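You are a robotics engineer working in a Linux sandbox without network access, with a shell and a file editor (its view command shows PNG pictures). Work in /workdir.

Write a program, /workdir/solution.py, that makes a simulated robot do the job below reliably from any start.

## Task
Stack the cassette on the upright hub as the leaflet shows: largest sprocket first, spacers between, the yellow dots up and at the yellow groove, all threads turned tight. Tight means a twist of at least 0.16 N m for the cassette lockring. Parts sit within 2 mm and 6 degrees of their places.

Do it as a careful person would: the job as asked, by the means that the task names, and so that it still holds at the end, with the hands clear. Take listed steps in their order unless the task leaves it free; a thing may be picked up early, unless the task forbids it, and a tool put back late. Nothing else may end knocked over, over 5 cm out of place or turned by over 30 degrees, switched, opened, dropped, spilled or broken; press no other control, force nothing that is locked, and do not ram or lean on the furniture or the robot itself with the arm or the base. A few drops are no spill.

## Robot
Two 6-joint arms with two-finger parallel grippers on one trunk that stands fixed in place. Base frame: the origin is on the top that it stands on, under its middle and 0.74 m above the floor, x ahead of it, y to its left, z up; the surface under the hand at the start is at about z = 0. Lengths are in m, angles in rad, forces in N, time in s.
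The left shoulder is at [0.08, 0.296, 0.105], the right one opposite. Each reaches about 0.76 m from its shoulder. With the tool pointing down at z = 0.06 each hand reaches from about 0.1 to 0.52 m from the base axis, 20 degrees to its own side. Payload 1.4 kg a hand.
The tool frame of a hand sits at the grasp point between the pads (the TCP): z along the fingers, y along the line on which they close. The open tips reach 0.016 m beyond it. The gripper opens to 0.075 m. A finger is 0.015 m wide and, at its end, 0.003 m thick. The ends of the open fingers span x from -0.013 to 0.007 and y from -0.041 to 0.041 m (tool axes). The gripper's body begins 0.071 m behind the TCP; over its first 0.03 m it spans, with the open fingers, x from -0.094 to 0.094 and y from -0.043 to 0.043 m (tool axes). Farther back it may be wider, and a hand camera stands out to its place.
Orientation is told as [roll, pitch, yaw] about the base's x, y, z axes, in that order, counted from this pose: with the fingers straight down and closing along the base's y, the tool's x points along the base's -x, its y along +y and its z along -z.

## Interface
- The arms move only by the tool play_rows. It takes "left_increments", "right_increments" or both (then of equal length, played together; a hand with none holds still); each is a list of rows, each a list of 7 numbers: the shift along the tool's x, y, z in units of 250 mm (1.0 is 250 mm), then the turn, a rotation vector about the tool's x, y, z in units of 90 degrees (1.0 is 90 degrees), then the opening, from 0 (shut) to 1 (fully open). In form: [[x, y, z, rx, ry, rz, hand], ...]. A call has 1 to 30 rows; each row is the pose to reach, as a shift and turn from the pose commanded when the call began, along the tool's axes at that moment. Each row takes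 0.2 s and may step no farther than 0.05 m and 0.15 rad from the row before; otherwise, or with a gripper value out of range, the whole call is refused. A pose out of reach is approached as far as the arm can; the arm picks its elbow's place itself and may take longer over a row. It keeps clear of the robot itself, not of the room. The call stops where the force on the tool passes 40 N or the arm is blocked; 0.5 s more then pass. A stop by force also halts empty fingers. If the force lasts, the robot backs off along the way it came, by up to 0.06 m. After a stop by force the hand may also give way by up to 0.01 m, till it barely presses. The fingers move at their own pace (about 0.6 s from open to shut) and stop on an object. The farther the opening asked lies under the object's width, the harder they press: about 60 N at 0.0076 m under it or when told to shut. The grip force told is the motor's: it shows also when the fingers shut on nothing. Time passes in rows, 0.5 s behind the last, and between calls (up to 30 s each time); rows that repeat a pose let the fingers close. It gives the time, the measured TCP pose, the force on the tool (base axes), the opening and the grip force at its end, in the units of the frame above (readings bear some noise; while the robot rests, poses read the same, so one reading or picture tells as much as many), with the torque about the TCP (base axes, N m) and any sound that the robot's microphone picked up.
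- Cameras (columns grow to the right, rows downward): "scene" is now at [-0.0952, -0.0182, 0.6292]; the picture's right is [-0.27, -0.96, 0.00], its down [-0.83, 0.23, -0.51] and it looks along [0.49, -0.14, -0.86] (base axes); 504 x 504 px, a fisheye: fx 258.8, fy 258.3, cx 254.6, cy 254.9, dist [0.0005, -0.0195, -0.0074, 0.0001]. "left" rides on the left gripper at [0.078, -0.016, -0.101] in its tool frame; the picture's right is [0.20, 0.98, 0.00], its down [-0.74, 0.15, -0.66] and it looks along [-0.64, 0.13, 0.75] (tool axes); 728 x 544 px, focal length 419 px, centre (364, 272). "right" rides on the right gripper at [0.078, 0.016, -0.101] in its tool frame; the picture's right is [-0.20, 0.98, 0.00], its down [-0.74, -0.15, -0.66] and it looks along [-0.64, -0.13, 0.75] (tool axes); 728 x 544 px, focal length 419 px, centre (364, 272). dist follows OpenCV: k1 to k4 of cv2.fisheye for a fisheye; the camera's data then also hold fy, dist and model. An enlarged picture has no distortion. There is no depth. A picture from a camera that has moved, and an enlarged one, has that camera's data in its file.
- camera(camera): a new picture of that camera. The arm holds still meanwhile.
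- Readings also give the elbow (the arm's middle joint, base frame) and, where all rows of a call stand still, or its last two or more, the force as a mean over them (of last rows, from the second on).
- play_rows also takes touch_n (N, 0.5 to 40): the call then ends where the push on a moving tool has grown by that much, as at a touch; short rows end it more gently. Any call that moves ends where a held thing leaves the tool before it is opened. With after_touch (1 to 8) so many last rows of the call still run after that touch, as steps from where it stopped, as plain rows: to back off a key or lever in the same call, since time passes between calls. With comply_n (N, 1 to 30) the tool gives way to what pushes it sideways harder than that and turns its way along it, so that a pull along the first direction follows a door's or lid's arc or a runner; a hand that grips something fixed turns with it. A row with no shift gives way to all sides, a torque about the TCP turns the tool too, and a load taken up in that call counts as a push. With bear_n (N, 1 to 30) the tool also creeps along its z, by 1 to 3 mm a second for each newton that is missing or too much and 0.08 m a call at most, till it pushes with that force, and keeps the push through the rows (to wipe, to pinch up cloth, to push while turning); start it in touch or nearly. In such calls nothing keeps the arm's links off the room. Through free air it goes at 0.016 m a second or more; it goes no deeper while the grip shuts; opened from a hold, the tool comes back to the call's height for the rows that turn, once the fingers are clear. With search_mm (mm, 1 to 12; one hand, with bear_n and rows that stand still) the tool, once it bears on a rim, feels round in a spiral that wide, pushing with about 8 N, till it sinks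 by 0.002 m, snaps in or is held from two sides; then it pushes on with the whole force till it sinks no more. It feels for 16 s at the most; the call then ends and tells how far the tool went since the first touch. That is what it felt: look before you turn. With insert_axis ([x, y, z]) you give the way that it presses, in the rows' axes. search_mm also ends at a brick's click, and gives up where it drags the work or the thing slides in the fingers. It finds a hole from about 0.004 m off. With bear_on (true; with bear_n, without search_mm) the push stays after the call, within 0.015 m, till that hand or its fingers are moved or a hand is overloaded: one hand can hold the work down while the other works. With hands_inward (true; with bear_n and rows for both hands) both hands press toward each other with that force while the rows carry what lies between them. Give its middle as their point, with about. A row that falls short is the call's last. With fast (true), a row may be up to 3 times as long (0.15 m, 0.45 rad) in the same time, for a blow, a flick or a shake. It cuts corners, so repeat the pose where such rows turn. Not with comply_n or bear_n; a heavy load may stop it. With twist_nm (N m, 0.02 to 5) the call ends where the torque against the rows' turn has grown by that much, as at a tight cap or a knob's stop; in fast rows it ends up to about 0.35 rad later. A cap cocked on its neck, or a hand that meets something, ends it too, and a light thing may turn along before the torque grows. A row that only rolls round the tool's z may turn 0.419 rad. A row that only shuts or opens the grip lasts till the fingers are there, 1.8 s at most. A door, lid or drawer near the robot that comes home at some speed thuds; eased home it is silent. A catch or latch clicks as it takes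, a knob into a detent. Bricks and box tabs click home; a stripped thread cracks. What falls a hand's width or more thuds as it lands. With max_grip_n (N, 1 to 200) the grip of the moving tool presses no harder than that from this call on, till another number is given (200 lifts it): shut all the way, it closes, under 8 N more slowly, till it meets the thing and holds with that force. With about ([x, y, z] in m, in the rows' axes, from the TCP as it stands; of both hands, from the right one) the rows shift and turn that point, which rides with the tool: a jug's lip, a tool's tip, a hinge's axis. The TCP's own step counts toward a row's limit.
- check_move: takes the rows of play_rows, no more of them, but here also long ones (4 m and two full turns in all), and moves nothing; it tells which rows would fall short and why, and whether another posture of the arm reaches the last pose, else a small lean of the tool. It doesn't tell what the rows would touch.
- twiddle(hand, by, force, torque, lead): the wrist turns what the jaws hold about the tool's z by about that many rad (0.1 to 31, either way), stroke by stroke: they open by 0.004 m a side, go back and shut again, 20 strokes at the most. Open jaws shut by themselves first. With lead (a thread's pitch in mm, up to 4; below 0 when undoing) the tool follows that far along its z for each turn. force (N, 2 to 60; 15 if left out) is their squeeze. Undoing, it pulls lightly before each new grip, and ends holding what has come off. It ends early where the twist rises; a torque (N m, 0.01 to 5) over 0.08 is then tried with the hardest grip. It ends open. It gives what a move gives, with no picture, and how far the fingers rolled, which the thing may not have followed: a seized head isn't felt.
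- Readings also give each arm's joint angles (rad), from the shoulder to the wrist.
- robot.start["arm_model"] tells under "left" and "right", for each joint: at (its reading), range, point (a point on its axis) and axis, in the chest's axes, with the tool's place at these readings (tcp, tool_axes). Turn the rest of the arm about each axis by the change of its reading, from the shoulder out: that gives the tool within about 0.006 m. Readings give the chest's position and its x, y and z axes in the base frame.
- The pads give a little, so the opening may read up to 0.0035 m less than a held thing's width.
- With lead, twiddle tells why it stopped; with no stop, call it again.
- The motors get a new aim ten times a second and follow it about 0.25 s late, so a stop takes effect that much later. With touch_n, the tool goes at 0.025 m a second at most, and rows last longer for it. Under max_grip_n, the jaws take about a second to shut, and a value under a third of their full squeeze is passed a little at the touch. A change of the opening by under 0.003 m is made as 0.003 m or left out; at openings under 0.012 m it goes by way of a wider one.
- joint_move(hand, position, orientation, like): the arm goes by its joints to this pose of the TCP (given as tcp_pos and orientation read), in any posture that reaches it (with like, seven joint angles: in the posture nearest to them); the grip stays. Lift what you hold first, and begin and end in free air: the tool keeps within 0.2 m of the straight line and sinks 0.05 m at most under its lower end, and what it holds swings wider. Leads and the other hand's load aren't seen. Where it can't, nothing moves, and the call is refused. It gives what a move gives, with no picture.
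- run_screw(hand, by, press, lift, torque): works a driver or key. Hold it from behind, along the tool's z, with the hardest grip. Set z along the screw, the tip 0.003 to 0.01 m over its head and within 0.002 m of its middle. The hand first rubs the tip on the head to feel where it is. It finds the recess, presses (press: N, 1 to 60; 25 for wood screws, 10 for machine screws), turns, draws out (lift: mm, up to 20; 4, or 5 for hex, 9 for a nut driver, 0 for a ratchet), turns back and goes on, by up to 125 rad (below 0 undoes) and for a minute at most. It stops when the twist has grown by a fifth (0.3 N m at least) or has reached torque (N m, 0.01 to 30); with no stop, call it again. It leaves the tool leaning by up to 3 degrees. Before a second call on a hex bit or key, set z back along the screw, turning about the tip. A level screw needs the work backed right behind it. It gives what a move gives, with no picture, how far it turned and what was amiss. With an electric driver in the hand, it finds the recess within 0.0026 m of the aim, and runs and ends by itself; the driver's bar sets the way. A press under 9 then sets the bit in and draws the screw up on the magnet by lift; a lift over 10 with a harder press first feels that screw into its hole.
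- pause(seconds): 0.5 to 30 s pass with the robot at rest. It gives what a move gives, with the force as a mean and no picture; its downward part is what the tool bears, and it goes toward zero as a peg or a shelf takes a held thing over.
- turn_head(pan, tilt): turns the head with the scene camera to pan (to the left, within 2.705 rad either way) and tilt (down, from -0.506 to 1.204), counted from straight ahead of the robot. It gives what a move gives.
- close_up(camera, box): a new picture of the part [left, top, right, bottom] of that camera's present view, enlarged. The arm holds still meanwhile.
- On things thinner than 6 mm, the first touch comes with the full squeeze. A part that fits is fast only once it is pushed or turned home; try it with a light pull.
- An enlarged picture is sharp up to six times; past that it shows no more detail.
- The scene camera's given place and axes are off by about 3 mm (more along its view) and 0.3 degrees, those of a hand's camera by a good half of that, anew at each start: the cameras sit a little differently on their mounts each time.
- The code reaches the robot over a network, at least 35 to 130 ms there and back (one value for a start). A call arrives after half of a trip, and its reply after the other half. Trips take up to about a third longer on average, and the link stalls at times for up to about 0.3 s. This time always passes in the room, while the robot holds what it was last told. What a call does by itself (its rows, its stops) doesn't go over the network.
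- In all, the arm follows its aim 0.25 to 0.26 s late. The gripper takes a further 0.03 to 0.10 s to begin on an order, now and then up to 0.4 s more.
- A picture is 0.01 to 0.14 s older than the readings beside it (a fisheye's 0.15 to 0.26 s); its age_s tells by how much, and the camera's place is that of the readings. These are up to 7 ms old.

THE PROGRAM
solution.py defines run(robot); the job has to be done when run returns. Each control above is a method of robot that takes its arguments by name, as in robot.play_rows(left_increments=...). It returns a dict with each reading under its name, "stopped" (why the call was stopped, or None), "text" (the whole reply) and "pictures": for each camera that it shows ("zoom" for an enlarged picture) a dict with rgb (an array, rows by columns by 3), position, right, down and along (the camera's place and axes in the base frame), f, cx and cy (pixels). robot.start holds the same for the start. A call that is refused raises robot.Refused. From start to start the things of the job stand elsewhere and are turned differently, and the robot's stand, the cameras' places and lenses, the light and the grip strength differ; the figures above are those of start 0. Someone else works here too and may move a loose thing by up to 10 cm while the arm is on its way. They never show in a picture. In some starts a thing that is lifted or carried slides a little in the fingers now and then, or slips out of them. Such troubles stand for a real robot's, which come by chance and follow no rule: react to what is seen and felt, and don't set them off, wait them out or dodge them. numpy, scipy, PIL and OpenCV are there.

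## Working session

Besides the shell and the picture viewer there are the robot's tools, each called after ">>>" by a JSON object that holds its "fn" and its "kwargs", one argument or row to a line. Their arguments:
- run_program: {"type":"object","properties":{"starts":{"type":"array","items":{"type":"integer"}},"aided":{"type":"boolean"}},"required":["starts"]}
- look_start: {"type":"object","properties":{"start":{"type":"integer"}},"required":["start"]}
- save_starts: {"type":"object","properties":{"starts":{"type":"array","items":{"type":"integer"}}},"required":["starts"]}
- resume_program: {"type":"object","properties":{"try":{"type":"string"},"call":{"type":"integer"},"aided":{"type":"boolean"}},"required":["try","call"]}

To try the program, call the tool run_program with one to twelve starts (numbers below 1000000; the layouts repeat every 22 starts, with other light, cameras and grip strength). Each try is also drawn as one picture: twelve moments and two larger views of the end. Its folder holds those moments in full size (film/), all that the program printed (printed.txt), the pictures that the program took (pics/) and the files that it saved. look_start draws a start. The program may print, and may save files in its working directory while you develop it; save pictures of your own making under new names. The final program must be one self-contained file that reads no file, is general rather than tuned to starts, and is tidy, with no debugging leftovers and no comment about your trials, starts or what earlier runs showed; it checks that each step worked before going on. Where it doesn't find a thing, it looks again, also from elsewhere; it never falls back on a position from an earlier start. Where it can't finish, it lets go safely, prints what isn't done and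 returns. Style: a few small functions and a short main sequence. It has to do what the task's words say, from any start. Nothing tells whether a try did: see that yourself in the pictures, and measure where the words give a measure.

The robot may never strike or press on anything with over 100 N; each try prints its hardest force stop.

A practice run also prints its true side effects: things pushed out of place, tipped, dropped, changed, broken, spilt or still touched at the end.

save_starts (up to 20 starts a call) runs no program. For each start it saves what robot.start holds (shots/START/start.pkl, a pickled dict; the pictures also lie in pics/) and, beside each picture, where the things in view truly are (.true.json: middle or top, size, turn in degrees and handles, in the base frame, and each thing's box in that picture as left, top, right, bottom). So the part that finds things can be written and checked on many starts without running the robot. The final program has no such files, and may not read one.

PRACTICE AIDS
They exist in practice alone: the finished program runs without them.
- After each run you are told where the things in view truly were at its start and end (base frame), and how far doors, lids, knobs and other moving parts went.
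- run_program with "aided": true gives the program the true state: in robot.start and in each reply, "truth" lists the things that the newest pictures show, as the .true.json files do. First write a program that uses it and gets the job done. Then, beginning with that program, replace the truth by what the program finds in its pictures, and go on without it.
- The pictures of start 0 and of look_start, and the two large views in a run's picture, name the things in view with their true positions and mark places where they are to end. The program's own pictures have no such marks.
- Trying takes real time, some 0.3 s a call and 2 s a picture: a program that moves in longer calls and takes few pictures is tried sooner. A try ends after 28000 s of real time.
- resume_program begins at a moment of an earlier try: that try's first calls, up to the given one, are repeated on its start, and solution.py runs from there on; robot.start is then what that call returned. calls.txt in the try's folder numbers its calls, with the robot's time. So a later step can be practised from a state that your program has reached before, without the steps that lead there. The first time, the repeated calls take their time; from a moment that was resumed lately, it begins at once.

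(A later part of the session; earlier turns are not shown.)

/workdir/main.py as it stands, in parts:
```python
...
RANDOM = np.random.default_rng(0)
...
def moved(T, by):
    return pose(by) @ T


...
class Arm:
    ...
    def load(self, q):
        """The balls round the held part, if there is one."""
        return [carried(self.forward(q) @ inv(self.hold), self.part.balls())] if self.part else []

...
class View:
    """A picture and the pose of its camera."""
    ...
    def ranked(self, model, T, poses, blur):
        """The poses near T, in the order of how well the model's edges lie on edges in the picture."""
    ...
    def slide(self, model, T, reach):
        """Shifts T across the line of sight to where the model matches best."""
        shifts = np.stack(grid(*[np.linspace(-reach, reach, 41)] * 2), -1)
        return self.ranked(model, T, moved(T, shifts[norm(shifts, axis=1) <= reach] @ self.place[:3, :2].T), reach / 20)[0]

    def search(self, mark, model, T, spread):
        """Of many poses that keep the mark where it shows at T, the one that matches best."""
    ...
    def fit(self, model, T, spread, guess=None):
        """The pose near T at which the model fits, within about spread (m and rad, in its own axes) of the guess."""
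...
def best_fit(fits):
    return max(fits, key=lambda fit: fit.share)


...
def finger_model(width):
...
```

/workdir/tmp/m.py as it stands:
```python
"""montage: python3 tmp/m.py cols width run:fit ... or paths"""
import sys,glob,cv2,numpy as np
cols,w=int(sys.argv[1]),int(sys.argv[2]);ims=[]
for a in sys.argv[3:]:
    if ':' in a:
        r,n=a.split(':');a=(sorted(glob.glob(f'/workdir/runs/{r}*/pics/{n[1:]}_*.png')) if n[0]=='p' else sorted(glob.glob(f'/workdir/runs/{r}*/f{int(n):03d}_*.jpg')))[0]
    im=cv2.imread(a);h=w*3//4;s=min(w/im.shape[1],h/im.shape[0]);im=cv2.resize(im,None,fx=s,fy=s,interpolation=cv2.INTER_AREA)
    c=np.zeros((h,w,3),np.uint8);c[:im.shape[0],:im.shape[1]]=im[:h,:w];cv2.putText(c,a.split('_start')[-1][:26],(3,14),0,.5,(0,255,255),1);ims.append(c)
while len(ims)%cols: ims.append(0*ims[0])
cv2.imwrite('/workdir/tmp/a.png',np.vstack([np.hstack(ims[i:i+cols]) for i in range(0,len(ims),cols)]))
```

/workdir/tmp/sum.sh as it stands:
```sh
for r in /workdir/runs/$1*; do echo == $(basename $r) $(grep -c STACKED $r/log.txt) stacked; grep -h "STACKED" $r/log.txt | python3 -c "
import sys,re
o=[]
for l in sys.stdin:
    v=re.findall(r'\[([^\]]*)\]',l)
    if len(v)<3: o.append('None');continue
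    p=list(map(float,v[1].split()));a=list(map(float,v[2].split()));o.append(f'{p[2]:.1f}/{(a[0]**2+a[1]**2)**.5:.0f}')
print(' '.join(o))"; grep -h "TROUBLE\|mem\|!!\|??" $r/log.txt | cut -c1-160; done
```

```bash
cd /workdir && bash tmp/sum.sh 075
```

```text
== 075_start400 20 stacked
-0.1/1 -0.1/1 -0.2/1 0.4/1 -0.6/1 0.0/1 -0.2/0 0.4/1 -0.5/0 0.2/1 -0.6/1 0.1/1 -0.7/1 -0.0/1 -0.5/1 -0.3/1 -0.8/0 -0.5/0 -0.6/1 -1.4/1
[884 1782s 2112r]   !! play_rows stopped in row 5 (right hand): the torque grew by the amount asked; the commanded pose is now the measured one []
[899 1800s 2171r]   !! play_rows stopped in row 3 (right hand): the torque grew by the amount asked; the commanded pose is now the measured one []
[905 1810s 2192r] mem 244 cpu 142.651046242
== 075_start401 1 stacked
-0.3/0
[79 180s 177r]   !! play_rows stopped in row 2 (right hand): the held thing left the tool; the commanded pose is now the measured one []
[79 180s 177r]   ?? trouble ('the right arm was held up',) ['follow', 'grip_edges', 'fetch_flat']
[122 227s 235r]   ?? trouble ('the fingers have missed spacer 1',) ['grip_edges', 'fetch_flat']
[161 278s 295r]   !! play_rows stopped in row 2 (right hand): the held thing left the tool; the commanded pose is now the measured one []
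[161 278s 295r]   ?? trouble ('the right arm was held up',) ['follow', 'grip_edges', 'fetch_flat']
[212 335s 372r]   !! play_rows stopped in row 2 (right hand): the held thing left the tool; the commanded pose is now the measured one []
[212 335s 372r]   ?? trouble ('the right arm was held up',) ['follow', 'grip_edges', 'fetch_flat']
[241 371s 421r]   ?? trouble ('no hand can pick up spacer 1',) ['plan_edge_grip', 'hover_over', 'fetch_flat']
[241 371s 421r] TROUBLE no hand can pick up spacer 1 ['stack', 'fetch', 'fetch_flat', 'hover_over', 'plan_edge_grip']
[244 379s 426r] mem 319 cpu 60.270345435
== 075_start402 20 stacked
-1.0/0 -0.4/0 0.1/4 -0.3/0 -1.1/0 -0.2/0 -0.9/1 -0.1/0 -0.9/0 -0.1/0 -0.8/0 -0.6/0 -1.0/0 -0.2/0 -1.0/0 -0.5/0 -1.0/0 -0.9/0 -0.9/0 -1.4/0
[795 1576s 2490r]   !! play_rows stopped in row 6 (right hand): the torque grew by the amount asked; the commanded pose is now the measured one []
[805 1588s 2558r]   !! play_rows stopped in row 3 (right hand): the torque grew by the amount asked; the commanded pose is now the measured one []
[812 1600s 2578r] mem 253 cpu 129.960305294
== 075_start403 20 stacked
-0.5/0 0.5/1 -0.5/0 0.3/0 -0.5/0 0.3/0 -0.4/0 0.5/0 -0.3/0 0.3/0 -0.6/0 -0.2/0 -0.6/1 0.1/0 -0.8/0 -0.4/0 -0.7/0 -0.7/0 -0.6/0 -1.3/0
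[490 989s 1028r]   ?? trouble ('the right arm finds no free way',) ['route', 'travel', 'park', 'clear_hands', 'is_home', 'stack']
[821 1594s 3026r]   !! play_rows stopped in row 4 (right hand): the torque grew by the amount asked; the commanded pose is now the measured one []
[831 1606s 3103r]   !! play_rows stopped in row 3 (right hand): the torque grew by the amount asked; the commanded pose is now the measured one []
[837 1617s 3128r] mem 253 cpu 139.761535914
== 075_start404 20 stacked
-0.1/0 0.2/0 -0.7/1 0.4/0 -0.4/1 0.5/1 -0.3/0 -0.1/1 -0.3/0 0.3/0 -0.7/0 0.2/0 -0.8/1 -0.2/0 -0.5/0 -0.6/0 -0.7/1 -0.8/0 -0.9/0 -1.4/0
[831 1649s 2650r]   !! play_rows stopped in row 5 (right hand): the torque grew by the amount asked; the commanded pose is now the measured one []
[842 1662s 2723r]   !! play_rows stopped in row 3 (right hand): the torque grew by the amount asked; the commanded pose is now the measured one []
[849 1674s 2743r] mem 239 cpu 129.089856798
== 075_start405 20 stacked
0.1/0 1.0/0 0.4/0 1.2/1 -0.1/0 1.5/2 0.1/0 1.0/1 -0.2/0 0.6/1 -0.1/1 0.6/1 -0.5/0 0.6/1 -0.2/1 -0.2/0 -0.2/2 -0.6/1 -0.4/1 -1.2/1
[1013 1906s 1909r]   !! play_rows stopped in row 4 (right hand): the torque grew by the amount asked; the commanded pose is now the measured one []
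[1026 1922s 1921r]   !! play_rows stopped in row 3 (right hand): the torque grew by the amount asked; the commanded pose is now the measured one []
[1033 1936s 1930r] mem 244 cpu 146.157119908
== 075_start406 12 stacked
-0.2/0 0.4/0 -0.3/0 0.5/0 -0.5/0 0.1/0 -0.3/0 0.7/0 -0.4/0 0.3/0 -0.4/0 0.2/0
[476 994s 956r]   ?? trouble ('the 16 tooth sprocket is not seen in the rack',) ['spot_racked', 'fetch_racked', 'fetch', 'stack']
[527 1072s 1038r]   ?? trouble ("the right camera can't get there",) ['vantage', 'watchers', 'put_on_pinched', 'put_on']
[584 1227s 1226r]   ?? trouble ('the 16 tooth sprocket does not go on the hub',) ['put_on_pinched', 'put_on', 'stack', 'stack']
[656 1428s 1469r]   ?? trouble ('the 16 tooth sprocket does not go on the hub',) ['put_on_pinched', 'put_on', 'stack', 'stack']
[724 1614s 1659r]   ?? trouble ('the 16 tooth sprocket does not go on the hub',) ['put_on_pinched', 'put_on', 'stack', 'stack']
[792 1792s 1842r]   ?? trouble ('the 16 tooth sprocket does not go on the hub',) ['put_on_pinched', 'put_on', 'stack', 'stack']
[792 1792s 1842r] TROUBLE the 16 tooth sprocket does not go on the hub ['stack', 'put_on', 'put_on_pinched']
[799 1813s 1860r] mem 345 cpu 141.270474276
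== 075_start407 20 stacked
-1.1/0 -0.5/1 -1.5/0 -0.3/1 -1.2/0 -0.3/1 -1.2/0 -0.3/1 -1.3/0 -0.1/1 -0.9/0 -0.7/1 -1.1/1 -0.7/1 -1.2/0 -0.4/1 -1.3/0 -0.7/0 -0.9/0 -1.4/1
[975 1879s 2972r]   !! play_rows stopped in row 4 (right hand): the torque grew by the amount asked; the commanded pose is now the measured one []
[986 1892s 3041r]   !! play_rows stopped in row 2 (right hand): the torque grew by the amount asked; the commanded pose is now the measured one []
[993 1903s 3064r] mem 231 cpu 169.263712829
== 075_start408 20 stacked
-0.5/0 0.6/1 0.2/0 0.5/1 -0.1/0 0.4/0 -0.3/0 0.3/0 0.2/0 0.1/1 -0.3/0 0.5/1 -0.6/1 -0.0/0 -0.4/0 -0.3/0 -0.2/1 -0.9/0 -0.3/0 -1.1/0
[791 1577s 2685r]   !! play_rows stopped in row 4 (right hand): the torque grew by the amount asked; the commanded pose is now the measured one []
[804 1592s 2776r]   !! play_rows stopped in row 3 (right hand): the torque grew by the amount asked; the commanded pose is now the measured one []
[811 1603s 2800r] mem 251 cpu 126.372290796
== 075_start409 20 stacked
0.2/0 1.0/0 0.3/0 0.5/0 -0.3/1 0.7/0 -0.1/0 0.8/0 -0.2/0 0.6/0 -0.4/1 0.6/0 -0.5/1 0.4/0 -0.5/1 -0.1/1 -0.4/1 -0.6/1 -0.6/1 -1.2/1
[654 1335s 1808r]   ?? trouble ('the 11 tooth sprocket does not go on the hub',) ['put_on_by_edge', 'put_on', 'stack', 'stack']
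[859 1676s 2484r]   !! play_rows stopped in row 8 (right hand): the torque grew by the amount asked; the commanded pose is now the measured one []
[877 1695s 2584r]   !! play_rows stopped in row 3 (right hand): the torque grew by the amount asked; the commanded pose is now the measured one []
[884 1706s 2604r] mem 241 cpu 135.805814231
```

```bash
cd /workdir; awk '/CHECKPOINT 1 /,0' runs/075_start401/log.txt | grep -v "find_loose\|find_hub" | cut -c1-170 | head -40; sed -n 66,82p runs/075_start401/calls.txt
```

```text
[74 168s 168r] CHECKPOINT 1 call 74
[74 168s 170r] plan spacer 1 right lean 25 head 0 turn -140 1.5
[76 176s 175r] f019 spot_flat share 0.97 off [-3.1 -1.3 -0.4] [-0.5  0.8 -0. ] at [ 277.7 -237.    26.8]
[79 180s 177r]   !! play_rows stopped in row 2 (right hand): the held thing left the tool; the commanded pose is now the measured one []
[79 180s 177r]   ?? trouble ('the right arm was held up',) ['follow', 'grip_edges', 'fetch_flat']
[105 196s 212r] loose None
[105 196s 213r] plan spacer 1 right lean 25 head -20 turn -120 0.7
[108 213s 220r] f038 spot_flat share 0.95 off [-2.1 -1.2 -0.7] [-0.6  0.9  0. ] at [ 278.6 -236.8   26.5]
[122 227s 235r]   ?? trouble ('the fingers have missed spacer 1',) ['grip_edges', 'fetch_flat']
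[148 244s 272r] loose None
[148 244s 274r] plan spacer 1 right lean 25 head -20 turn -120 1.9
[151 262s 281r] f057 spot_flat share 0.28 off [ 2.8  2.7 -7.9] [-4.2  0.3 -0. ] at [ 283.2 -232.5   19.3]
[151 262s 281r] f058 <genexpr> share 0.95 off [-2.8  4.6 -0.3] [-15.2   0.8  -0. ] at [ 277.3 -231.2   26.9]
[151 262s 281r] f059 <genexpr> share 0.93 off [-2.9  4.4 -1.4] [-29.5   0.8  -0.1] at [ 277.3 -231.2   26.9]
[151 262s 281r] f060 <genexpr> share 0.24 off [-0.4  7.6 -9.4] [-14.9  -3.9   0. ] at [ 277.4 -224.9   22.2]
[151 262s 282r] f061 <genexpr> share 0.94 off [-2.7  4.5 -1.4] [-22.4 -11.2  -0.1] at [ 277.3 -231.2   26.9]
[151 262s 282r] f062 <genexpr> share 0.46 off [ 2.8  2.4 -5.3] [-14.  -20.7  -0.1] at [ 280.3 -233.    21.2]
[151 262s 282r] f063 <genexpr> share 0.94 off [-2.8  4.6 -0.3] [ -8.1 -11.4  -0. ] at [ 277.3 -231.2   26.9]
[151 262s 282r] f064 <genexpr> share 0.93 off [-3.   4.4  1. ] [  9.5 -13.4  -0. ] at [ 277.3 -231.2   26.9]
[151 262s 283r] f065 <genexpr> share 0.94 off [-2.8  4.5  0.9] [-0.8  0.8 -0. ] at [ 277.3 -231.2   26.9]
[151 262s 283r] f066 <genexpr> share 0.94 off [-2.6  4.1  2.3] [ 9.5 15.1 -0. ] at [ 277.3 -231.2   26.9]
[151 262s 283r] f067 <genexpr> share 0.95 off [-2.8  4.5  0.9] [-8.1 13.  -0. ] at [ 277.4 -231.2   26.9]
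[151 262s 283r] f068 <genexpr> share 0.94 off [-2.6  4.6  1.1] [-15.8  28.7  -0. ] at [ 277.4 -231.2   26.9]
[151 262s 283r] f069 <genexpr> share 0.96 off [-2.9  4.5 -0.3] [-22.4  12.8  -0. ] at [ 277.4 -231.2   26.9]
[151 262s 284r] f070 <genexpr> share 0.37 off [  1.7  -2.3 -10.3] [-31.7  12.9  -0. ] at [ 284.7 -232.9   17.6]
[151 262s 284r] plan spacer 1 right lean 40 head 60 turn 160 0.8
[153 270s 290r] f071 spot_flat share 0.98 off [ 2.2 -3.3 -1.2] [-0.  -0.8  0. ] at [ 279.8 -234.5   26.6]
[161 278s 295r]   !! play_rows stopped in row 2 (right hand): the held thing left the tool; the commanded pose is now the measured one []
[161 278s 295r]   ?? trouble ('the right arm was held up',) ['follow', 'grip_edges', 'fetch_flat']
[187 293s 328r] loose None
[187 293s 329r] plan spacer 1 right lean 25 head -20 turn -120 1.0
[190 310s 335r] f090 spot_flat share 0.11 off [  4.7   6.3 -14.3] [-0.7  0.  -0. ] at [ 284.7 -228.8   12.9]
[190 310s 336r] f091 <genexpr> share 0.77 off [-11.1  16.3  -4.1] [-29.2 -12.2  -0. ] at [ 268.  -220.3   23.1]
[190 310s 336r] f092 <genexpr> share 0.63 off [-9.8 14.2 -8.7] [-41.8 -11.1  -0.3] at [ 269.3 -220.6   22.3]
[190 310s 336r] f093 <genexpr> share 0.2 off [  7.3   1.7 -28.7] [-9.8 -8.2 -0. ] at [ 279.5 -221.7    1. ]
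[190 310s 336r] f094 <genexpr> share 0.65 off [-9.  15.4 -8.4] [-36.1 -21.5  -0.1] at [ 268.7 -220.3   22.9]
[190 310s 337r] f095 <genexpr> share 0.19 off [-2.8 -7.6  3.7] [9.3 8.3 0. ] at [ 280.6 -243.1   31.8]
[190 310s 337r] f096 <genexpr> share 0.66 off [-9.5 16.8 -4.4] [-22.  -21.2  -0. ] at [ 268.7 -220.3   22.9]
[190 310s 337r] f097 <genexpr> share 0.66 off [-10.   17.1   0.5] [ -5.  -23.1   0. ] at [ 268.6 -220.3   23. ]
[190 310s 337r] f098 <genexpr> share 0.78 off [-11.1  16.9   0. ] [-15.2 -11.8   0. ] at [ 267.9 -220.3   23.1]
66 145.5 s play_rows
67 148.0 s play_rows
68 150.6 s play_rows
69 151.8 s play_rows
70 153.5 s play_rows
71 159.4 s play_rows
72 166.4 s play_rows
73 168.4 s play_rows
74 168.5 s close_up
75 176.4 s play_rows
76 176.5 s close_up
77 178.5 s play_rows
78 179.3 s play_rows
79 180.2 s play_rows
80 181.4 s play_rows
81 182.6 s play_rows
82 184.1 s play_rows
```

```bash
cd /workdir && awk '/CHECKPOINT 12 /,0' runs/075_start406/log.txt | grep -v "find_loose\|f[0-9]* find_hub share" | cut -c1-170 | head -64
```

```text
[473 985s 947r] CHECKPOINT 12 call 473
[473 985s 948r] plan 16 left from -5 tip -5 side -1 turn 10 rolled 0.0 0.5
[476 994s 955r] f087 <genexpr> share 0.48 off [-1.3 -2.3  1. ] [-0.2  1.1  0.9] at [89.6  5.  43.5]
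[476 994s 955r] f088 <genexpr> share 0.48 off [-1.1 -2.3  1.1] [-0.2  1.1  0.8] at [89.6  5.  43.6]
[476 994s 956r]   ?? trouble ('the 16 tooth sprocket is not seen in the rack',) ['spot_racked', 'fetch_racked', 'fetch', 'stack']
[502 1013s 992r] loose None
[502 1013s 992r] plan 16 left from -5 tip -5 side -1 turn 10 rolled 0.0 0.5
[505 1030s 1001r] f107 <genexpr> share 0.5 off [-1.4  3.5 -7. ] [-1.1  0.9  0.4] at [89.6  5.9 44.7]
[505 1030s 1002r] f108 <genexpr> share 0.47 off [-2.   3.1 -7.1] [-0.6  1.3  0.6] at [89.8  5.5 44.1]
[505 1030s 1003r] plan 16 left from -5 tip -5 side -1 turn 10 rolled 0.4 1.2
[510 1041s 1010r] pinch left P [91.3  3.5 80.4] lag [0.3 0.1 0.1] [-0. -0.  0.] F [1.4, 1.3, -0.7] w 1.1 57.9
[511 1042s 1011r] pinch_racked left P [90.6  2.5 80.5] lag [ 0.5 -0.7  0.1] [-0.1  0.1  0. ] F [0.6, 0.3, -0.5] w 1.1 58.1
[514 1046s 1014r] roll_in_slot left P [ 89.4  10.6 103.4] lag [ 0.7 -0.5 -2.7] [0.5 0.  0.2] F [0.2, -0.4, -1.4] w 19.9 0.0
[514 1046s 1014r] plan 16 left from -5 tip -5 side -1 turn 0 rolled 10.0 0.5
[516 1050s 1018r] f109 <genexpr> share 0.5 off [-2.8 -2.3 -1.3] [-0.1  0.7 -3.9] at [91.4  3.4 42.4]
[516 1050s 1019r] f110 <genexpr> share 0.5 off [-2.6 -2.3 -1.3] [-0.1  0.6 -4. ] at [91.3  3.4 42.6]
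[516 1050s 1019r] plan 16 left from -5 tip -20 side -1 turn 0 rolled 6.1 0.5
[520 1058s 1024r] pinch left P [92.9 -4.7 77.7] lag [ 0.   0.1 -0.1] [0.1 0.1 0. ] F [0.8, -0.1, 0.6] w 0.8 58.2
[521 1059s 1025r] pinch_racked left P [92.3 -5.1 77.6] lag [ 0.6 -0.2 -0. ] [-0.1  0.  -0. ] F [0.3, 0.3, 0.6] w 0.8 59.0
[525 1063s 1029r] lift_from_slot left P [91.2 -4.4 97.1] lag [ 2.  -1.5 -3.1] [0.2 0.3 0.2] F [0.1, 0.6, 0.1] w 0.8 57.5
[527 1072s 1038r]   ?? trouble ("the right camera can't get there",) ['vantage', 'watchers', 'put_on_pinched', 'put_on']
[529 1073s 1042r] f111 seen_pinch share 0.68 off [ 2.3  2.  -1.5] [-0.2  0.9 -0.3] at [ 308.7 -181.   179.2]
[529 1073s 1042r] grip change [ 3.2  1.7 -0.6] [-0.2  0.9 -0.3]
[534 1081s 1050r]   wiggle 1 part [-0.7 -1.4 -0. ] [ 1. -0.  0.] aim [ 0.  -2.3 -3.2] [ 0.1 -0.   0.1] F [-0.5, 0.3, -2.0] w 0.8
[535 1084s 1053r]   wiggle 1 part [-0.6 -0.9 -0.1] [1.1 0.2 0.4] aim [ 0.7 -0.9 -4.2] [ 0.1 -0.   0.1] F [-0.4, 2.1, -1.1] w 0.8
[536 1089s 1059r]   wiggle 2 part [ 1.2 -0.  -1.1] [0.6 0.2 0. ] aim [ 1.3  0.1 -4.2] [ 0.1 -0.   0.1] F [-0.2, 1.4, 2.7] w 0.8
[537 1095s 1065r]   wiggle 3 part [ 2.2  1.3 -0.3] [ 1.3  0.2 -0.3] aim [ 1.3  0.1 -7.3] [ 0.1 -0.   0.1] F [0.5, 1.8, -0.4] w 0.8
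[539 1105s 1075r]   wiggle 4 part [-0.  -0.4 -0.7] [ 0.9  0.2 -0.1] aim [-0.9 -1.2 -4.5] [ 0.1 -0.   0.1] F [-0.3, 2.0, 0.4] w 0.8
[539 1105s 1075r] slip_on -> -0.7 depth -8.1
[541 1106s 1078r] f112 seen_pinch share 0.59 off [-1.1  0.6 -2.9] [ 0.5 -0.1 -0.5] at [ 311.3 -181.   159.7]
[541 1106s 1078r] grip change [ 1.3 -0.3  1. ] [ 0.5 -0.2 -0.5]
[547 1115s 1088r]   wiggle 1 part [0.4 1.  2.8] [1.5 0.5 0.1] aim [ 0.2 -1.2 -4.7] [-0.   0.2  0.3] F [0.1, 2.3, 1.6] w 0.8
[548 1120s 1093r]   wiggle 2 part [ 0.6 -1.9  0. ] [ 0.6  0.3 -0.1] aim [-0.2 -2.2 -2.9] [-0.   0.2  0.3] F [-1.5, 4.8, 1.9] w 0.8
[549 1123s 1096r]   wiggle 1 part [0.2 0.2 0.3] [ 0.9  0.4 -0. ] aim [-0.8 -0.3 -5.6] [-0.   0.2  0.3] F [-1.4, 2.1, 0.2] w 0.8
[550 1128s 1102r]   wiggle 2 part [0.2 1.5 0.7] [ 1.4  0.4 -0.4] aim [-1.1 -0.5 -5.3] [-0.   0.2  0.3] F [-1.4, 2.1, 0.0] w 0.8
[551 1134s 1109r]   wiggle 3 part [ 0.2 -0.1  0.3] [ 1.1  0.2 -0.1] aim [-1.3 -2.  -5. ] [-0.   0.2  0.3] F [-1.4, 2.9, 0.5] w 0.8
[553 1143s 1121r]   wiggle 4 part [ 0.2 -1.7 -0. ] [0.9 0.6 0.1] aim [-1.5 -1.9 -5.4] [-0.   0.2  0.3] F [-1.6, 1.7, 0.9] w 0.8
[553 1143s 1121r] slip_on -> -0.0 depth -8.1
[555 1145s 1123r] f113 seen_pinch share 0.59 off [-1.   1.5 -3.1] [-0.2  0.  -0.1] at [ 311.5 -180.6  159.5]
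[555 1145s 1123r] grip change [1.5 0.5 0.4] [-0.2  0.  -0.1]
[561 1154s 1136r]   wiggle 1 part [-0.6  0.7  3.4] [ 1.5 -0.  -0.2] aim [ 0.2 -1.4 -6.2] [-0.3 -0.2  0.2] F [-0.7, 1.2, 1.4] w 0.8
[562 1159s 1142r]   wiggle 2 part [ 0.5 -1.   3. ] [ 1.1 -0.1 -0.1] aim [ 0.8 -2.1 -3.7] [-0.3 -0.2  0.2] F [-0.9, 3.1, 1.9] w 0.8
[563 1165s 1150r]   wiggle 3 part [3.5 1.  0.5] [ 0.6  0.1 -0.3] aim [ 0.3 -1.1 -4.2] [-0.3 -0.2  0.2] F [0.3, 1.2, 1.4] w 0.8
[564 1168s 1154r]   wiggle 1 part [1.4 0.7 0.6] [ 1.1  0.  -0.7] aim [-3.2 -2.2 -6.7] [-0.3 -0.2  0.2] F [-2.7, 3.0, 0.7] w 0.8
[565 1173s 1159r]   wiggle 2 part [1.4 1.2 0.6] [ 1.  -0.1 -0.7] aim [-4.7 -2.9 -6.6] [-0.3 -0.2  0.2] F [-2.1, 2.8, 0.6] w 0.8
[566 1180s 1167r]   wiggle 3 part [1.4 1.  0.4] [ 1.1  0.2 -1.2] aim [-6.1 -4.1 -6.6] [-0.3 -0.2  0.2] F [-3.3, 5.1, 1.7] w 0.8
[568 1189s 1177r]   wiggle 4 part [1.3 0.8 0.3] [ 1.3  0.1 -1.5] aim [-7.5 -5.1 -6.8] [-0.3 -0.2  0.2] F [-4.2, 4.8, 2.6] w 0.8
[568 1189s 1177r] slip_on -> 0.3 depth -8.1
[570 1190s 1181r] f114 seen_pinch share 0.59 off [-0.9  1.4 -1.7] [ 0.3  0.1 -0.2] at [ 310.2 -183.   160.9]
[570 1190s 1181r] grip change [ 0.5  0.9 -0.2] [ 0.3  0.1 -0.2]
[576 1200s 1192r]   wiggle 1 part [3.7 0.9 0.7] [ 1.3  0.3 -0.2] aim [ 3.   0.2 -4. ] [0.1 0.  0. ] F [-0.4, -1.2, -0.1] w 0.8
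[577 1203s 1197r]   wiggle 1 part [2.3 1.9 0.6] [ 1.   0.1 -0.9] aim [-0.6 -0.7 -4.3] [0.1 0.  0. ] F [-2.5, 1.6, 1.5] w 0.8
[578 1207s 1202r]   wiggle 2 part [1.9 1.1 0.2] [ 0.7  0.  -0.9] aim [-2.9 -2.6 -4.4] [0.1 0.  0. ] F [-2.3, 3.2, 0.4] w 0.8
[579 1214s 1209r]   wiggle 3 part [1.6 0.3 0.3] [ 0.9  0.2 -1.3] aim [-4.8 -3.7 -4.8] [0.1 0.  0. ] F [-3.1, 1.6, 0.2] w 0.8
[581 1223s 1220r]   wiggle 4 part [ 1.3 -0.9  0. ] [ 1.1  0.2 -0.8] aim [-6.4 -4.  -4.7] [0.1 0.  0. ] F [-2.7, 5.5, 0.6] w 0.8
[581 1223s 1220r] slip_on -> 0.0 depth -8.1
[583 1224s 1223r] f115 seen_pinch share 0.58 off [-1.8  0.3 -2.2] [-0.  -0.1 -0. ] at [ 310.9 -180.2  160.4]
[583 1224s 1223r] grip change [ 0.  -0.4  0.3] [-0.  -0.1 -0. ]
[584 1227s 1226r]   ?? trouble ('the 16 tooth sprocket does not go on the hub',) ['put_on_pinched', 'put_on', 'stack', 'stack']
[589 1241s 1242r] f116 find_hub_again share 0.6 off [-0.9 -0.4 -2. ] [-0.9  0.3  0.1] at [ 311.2 -180.2  160. ]
[591 1243s 1246r] f117 seen_pinch share 0.66 off [-2.1 -1.1 -0.2] [-0.5 -0.1  0.8] at [ 313.5 -180.6  183.9]
[592 1243s 1249r] f118 seen_pinch share 0.6 off [-1.9 -0.9  0.2] [ 0.9 -0.7 -0.3] at [ 313.3 -180.8  184.3]
[592 1243s 1249r] grip change [-2.  -1.2 -0. ] [ 0.3 -0.5  0.2]
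[597 1252s 1256r]   wiggle 1 part [-0.5  0.5  3. ] [ 1.6  0.2 -0.1] aim [ 0.3 -1.  -5. ] [ 0.1 -0.1  0.1] F [-1.0, 3.5, 0.6] w 0.8
```

```bash
cd /workdir && python3 tmp/m.py 3 600 075_start406:109 075_start406:111 075_start406:112 075_start406:116 075_start406:117 075_start406:118
```

```text
(no output)
```

View /workdir/tmp/a.png

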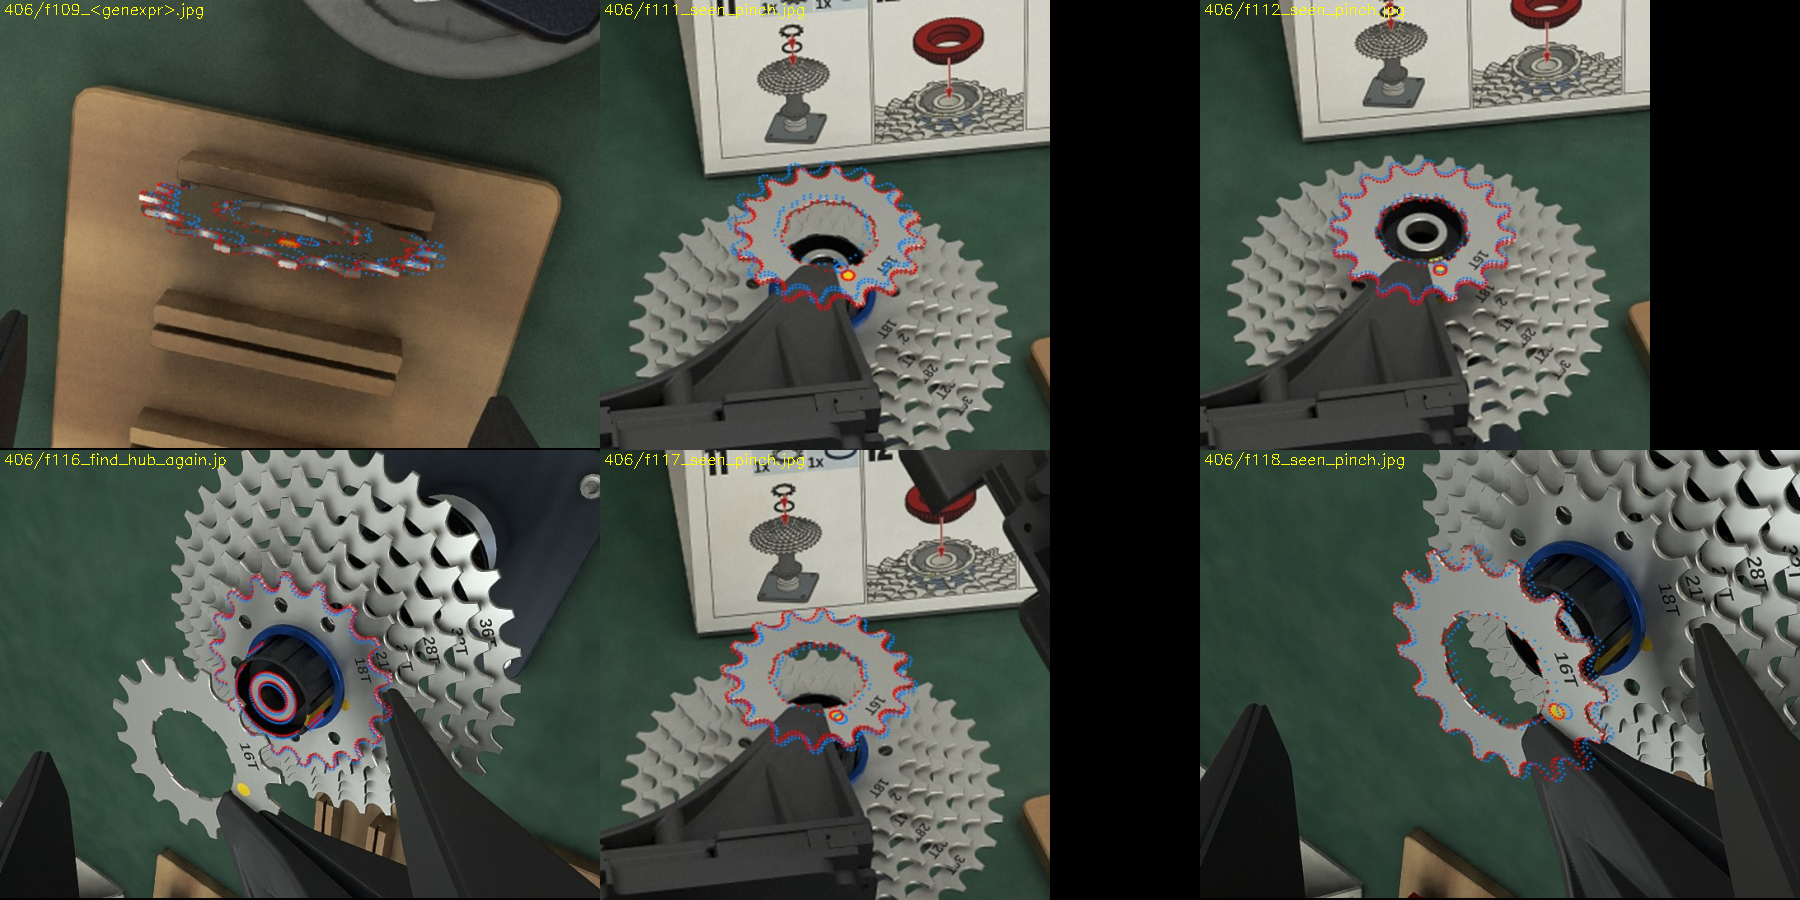

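```bash
cd /workdir && head -14 runs/075_start401/log.txt | cut -c1-150; ls runs/075_start401/ | grep -c jpg; python3 tmp/m.py 3 600 075_start401:1 075_start401:2 075_start401:19 075_start401:38 075_start401:69 075_start401:71
```

```text
[1 0s 1r] f001 __init__ share 0.84 off [-0.2 -0.   0.5] [-0.  0.  0.] at [305.9 298.  129. ]
[2 0s 2r] f002 __init__ share 0.49 off [-0.8 -0.4  2.4] [ 0.   0.  -0.1] at [ 399.8 -299.8  118.9]
[11 20s 17r] f003 find_hub share 0.91 off [-4.9  1.2 -6.8] [0. 0. 0.] at [307.9 -84.8 154.5]
[11 20s 17r] f004 find_hub share 0.88 off [-0.1  0.  -0. ] [ 0. -0.  0.] at [301.6 -83.8 162. ]
[14 33s 29r] f005 calibrate share 0.93 off [-6.9  0.6 13.4] [-2.7  0.3 -1.1] at [308.5 -84.4 175.3]
[16 38s 34r] f006 calibrate share 0.68 off [-2.  -2.9 -1.2] [-0.9  0.4 -0.3] at [303.6 -81.  160.8]
[18 43s 38r] f007 calibrate share 0.86 off [ 2.6 -3.7 -0. ] [-0.9  0.8  0.3] at [299.  -80.1 162. ]
[18 43s 38r] error right [ 0.43 -0.27 -0.04  2.05 -2.49 -1.25] [-0.48  6.23 -5.68]
[22 58s 47r] f008 calibrate share 0.96 off [-7.4  0.2  7.1] [ 2.1 -2.6  1.1] at [309.  -84.  169.1]
[24 60s 51r] f009 calibrate share 0.86 off [-0.5 -0.2 -3.8] [-0.8  0.3 -1.5] at [302.2 -83.6 158.2]
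[26 66s 55r] f010 calibrate share 0.75 off [ 1.2  0.7 -0.7] [0.3 0.1 1.2] at [300.4 -84.5 161.3]
[26 66s 55r] error left [-0.91  0.06 -0.   -0.27  3.03  0.93] [-9.83 -0.59 -0.03]
[26 66s 55r] CHECKPOINT 0 call 26
[26 66s 55r] plan 36 left from 20 tip 5 side -1 turn 35 rolled 0.0 0.5
136
```

View /workdir/tmp/a.png

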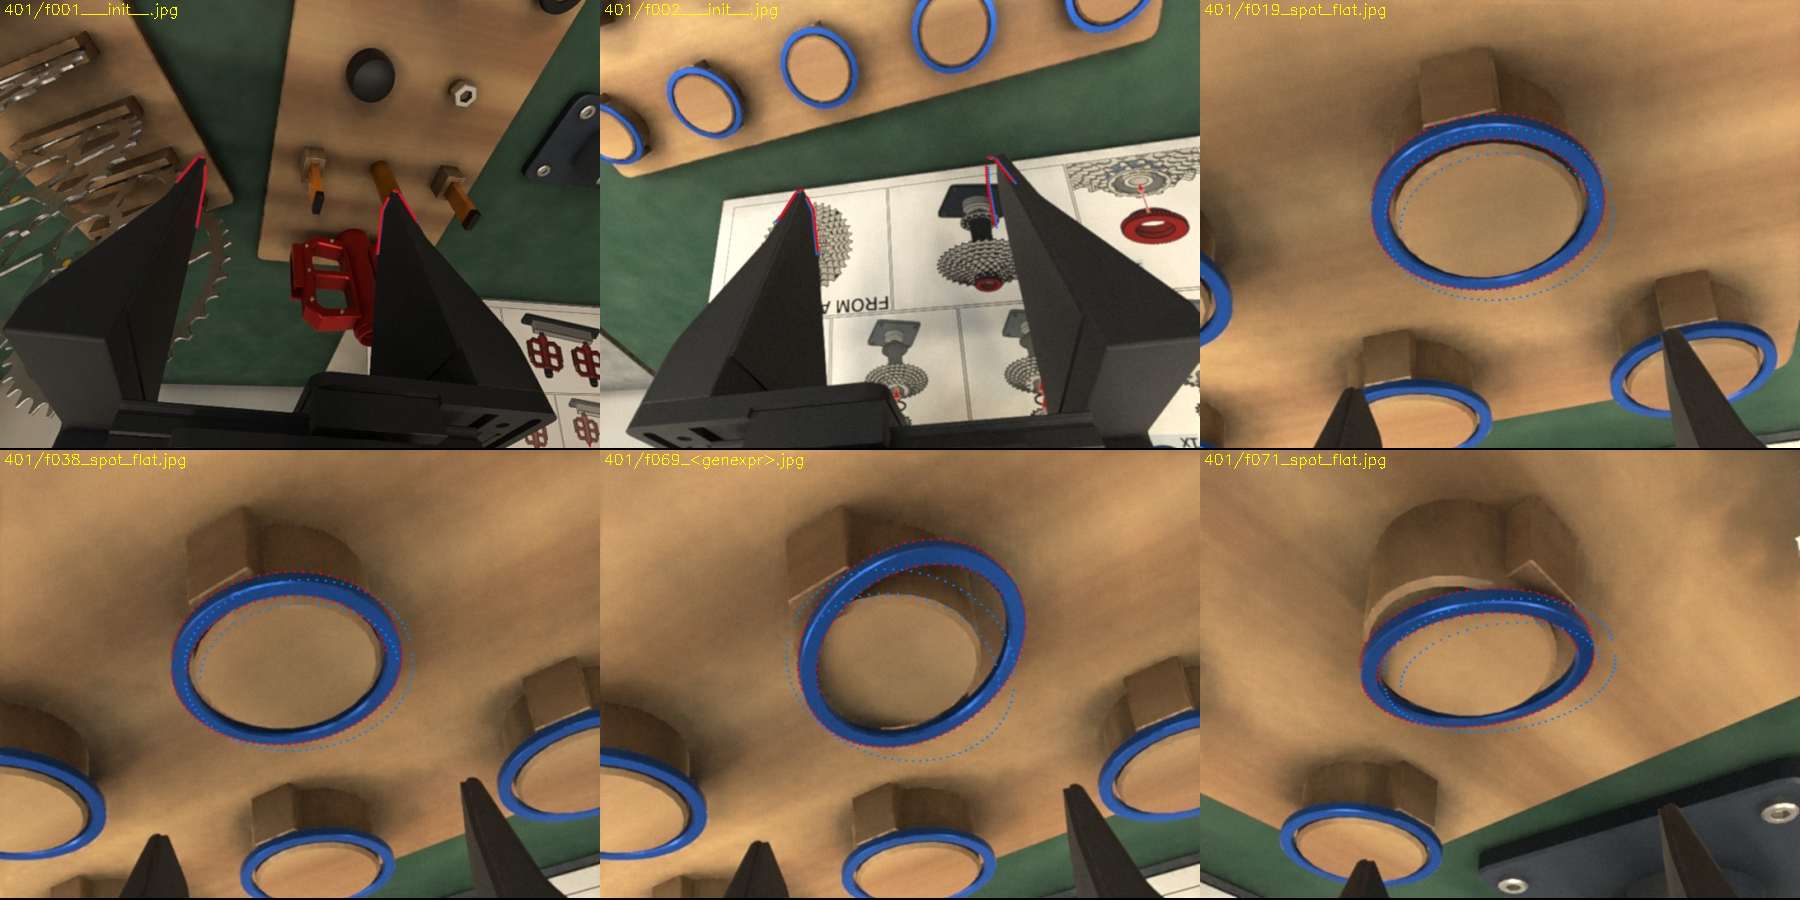

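```bash
cd /workdir && cat tmp/ld.py; cat > tmp/fing.py <<'E'
import sys,glob,pickle,re; sys.path.insert(0,'/workdir')
from main import *
np.set_printoptions(precision=1,suppress=True)
seen={}
for f in sorted(glob.glob('runs/0[4-9]*/f00[12].pkl')):
    s=re.search(r'start(\d+)',f).group(1)+f[-5]
    if glob.glob(f[:-4]+'___init__.jpg'): seen[s]=f
rows=[]
for s,f in seen.items():
    pic,place,guess,got=pickle.load(open(f,'rb'));pic['rgb']=cv2.imdecode(pic['rgb'],1)
    side=1 if f[-5]=='1' else -1
    # the reading: camera pose times the inverse of the nominal mount
    view=View(pic,place);model=finger_model(0.075)
    T=guess.copy();T[:3,3]=place[:3,3]-T[:3,:3]@np.array([0.078,-0.016*side,-0.101])
    sp=[0.002,0.002,0.002,0.0001,0.0001,0.003]
    old=view.fit(model,view.slide(model,T,0.005),sp)
    tries=view.ranked(model,T,moved(T,RANDOM.normal(0,0.002,(4000,3))),0.0005)[:12]
    fits=[view.fit(model,t,sp,T) for t in tries];new=best_fit(fits)
    o,n=(inv(T)@old.place)[:3,3]*1000,(inv(T)@new.place)[:3,3]*1000
    rows.append((new.share,*n))
    if norm(o-n)>0.5 or new.share<0.7: print(s,round(old.share,2),o,'|',round(new.share,2),n)
rows=np.array(rows);print(len(rows),np.percentile(rows[:,0],[0,5,25,50])*100,rows[:,1:].mean(0),rows[:,1:].std(0))
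E
python3 tmp/fing.py
```

```text
import sys; sys.path.insert(0,'/workdir')
import pickle,glob,cv2,numpy as np
from main import *
import dev
View.fit=dev._fit;View.find=dev._find
from dev import overlay,mm
def ld(run,n):
    p,place,guess,fit=pickle.load(open(sorted(glob.glob(f'/workdir/runs/{run}*/f{n:03d}.pkl'))[0],'rb'))
    p['rgb']=cv2.imdecode(p['rgb'],1);return View(p,place),guess,fit
def rect(v,T,half=0.08,n=700,z=0):
    s=np.linspace(-half,half,n);g=np.stack(np.meshgrid(-s,-s,z,indexing='ij'),-1)[:,:,0]
    px=v.pixels(apply(T,g)).astype(np.float32)
    return cv2.remap(v.picture['rgb'][...,::-1].copy(),px[...,0],px[...,1],cv2.INTER_CUBIC)
2261 0.49 [ 1.5 -0.2  0.6] | 0.72 [ 3.6  0.5 -3.2]
2481 0.7 [-2.7  0.4  1.2] | 0.69 [-2.7  0.4  1.3]
3071 0.66 [ 1.1 -1.4  1.1] | 0.66 [ 1.1 -1.4  1.1]
3082 0.49 [ 2.  -0.9  0.8] | 0.99 [ 3.9  0.5 -2.3]
3261 0.51 [-0.9 -0.7  0.1] | 0.68 [-2.4  0.4  2.5]
3311 0.53 [ 0.9 -1.7  1.6] | 0.89 [-1.4 -0.1  5.3]
4021 0.54 [ 2.1 -0.1 -0.1] | 0.65 [-0.2 -0.8  3.6]
120 [64.9 71.6 84.7 93.7] [0.5 0.1 0.3] [1.4 1.1 1.7]
```

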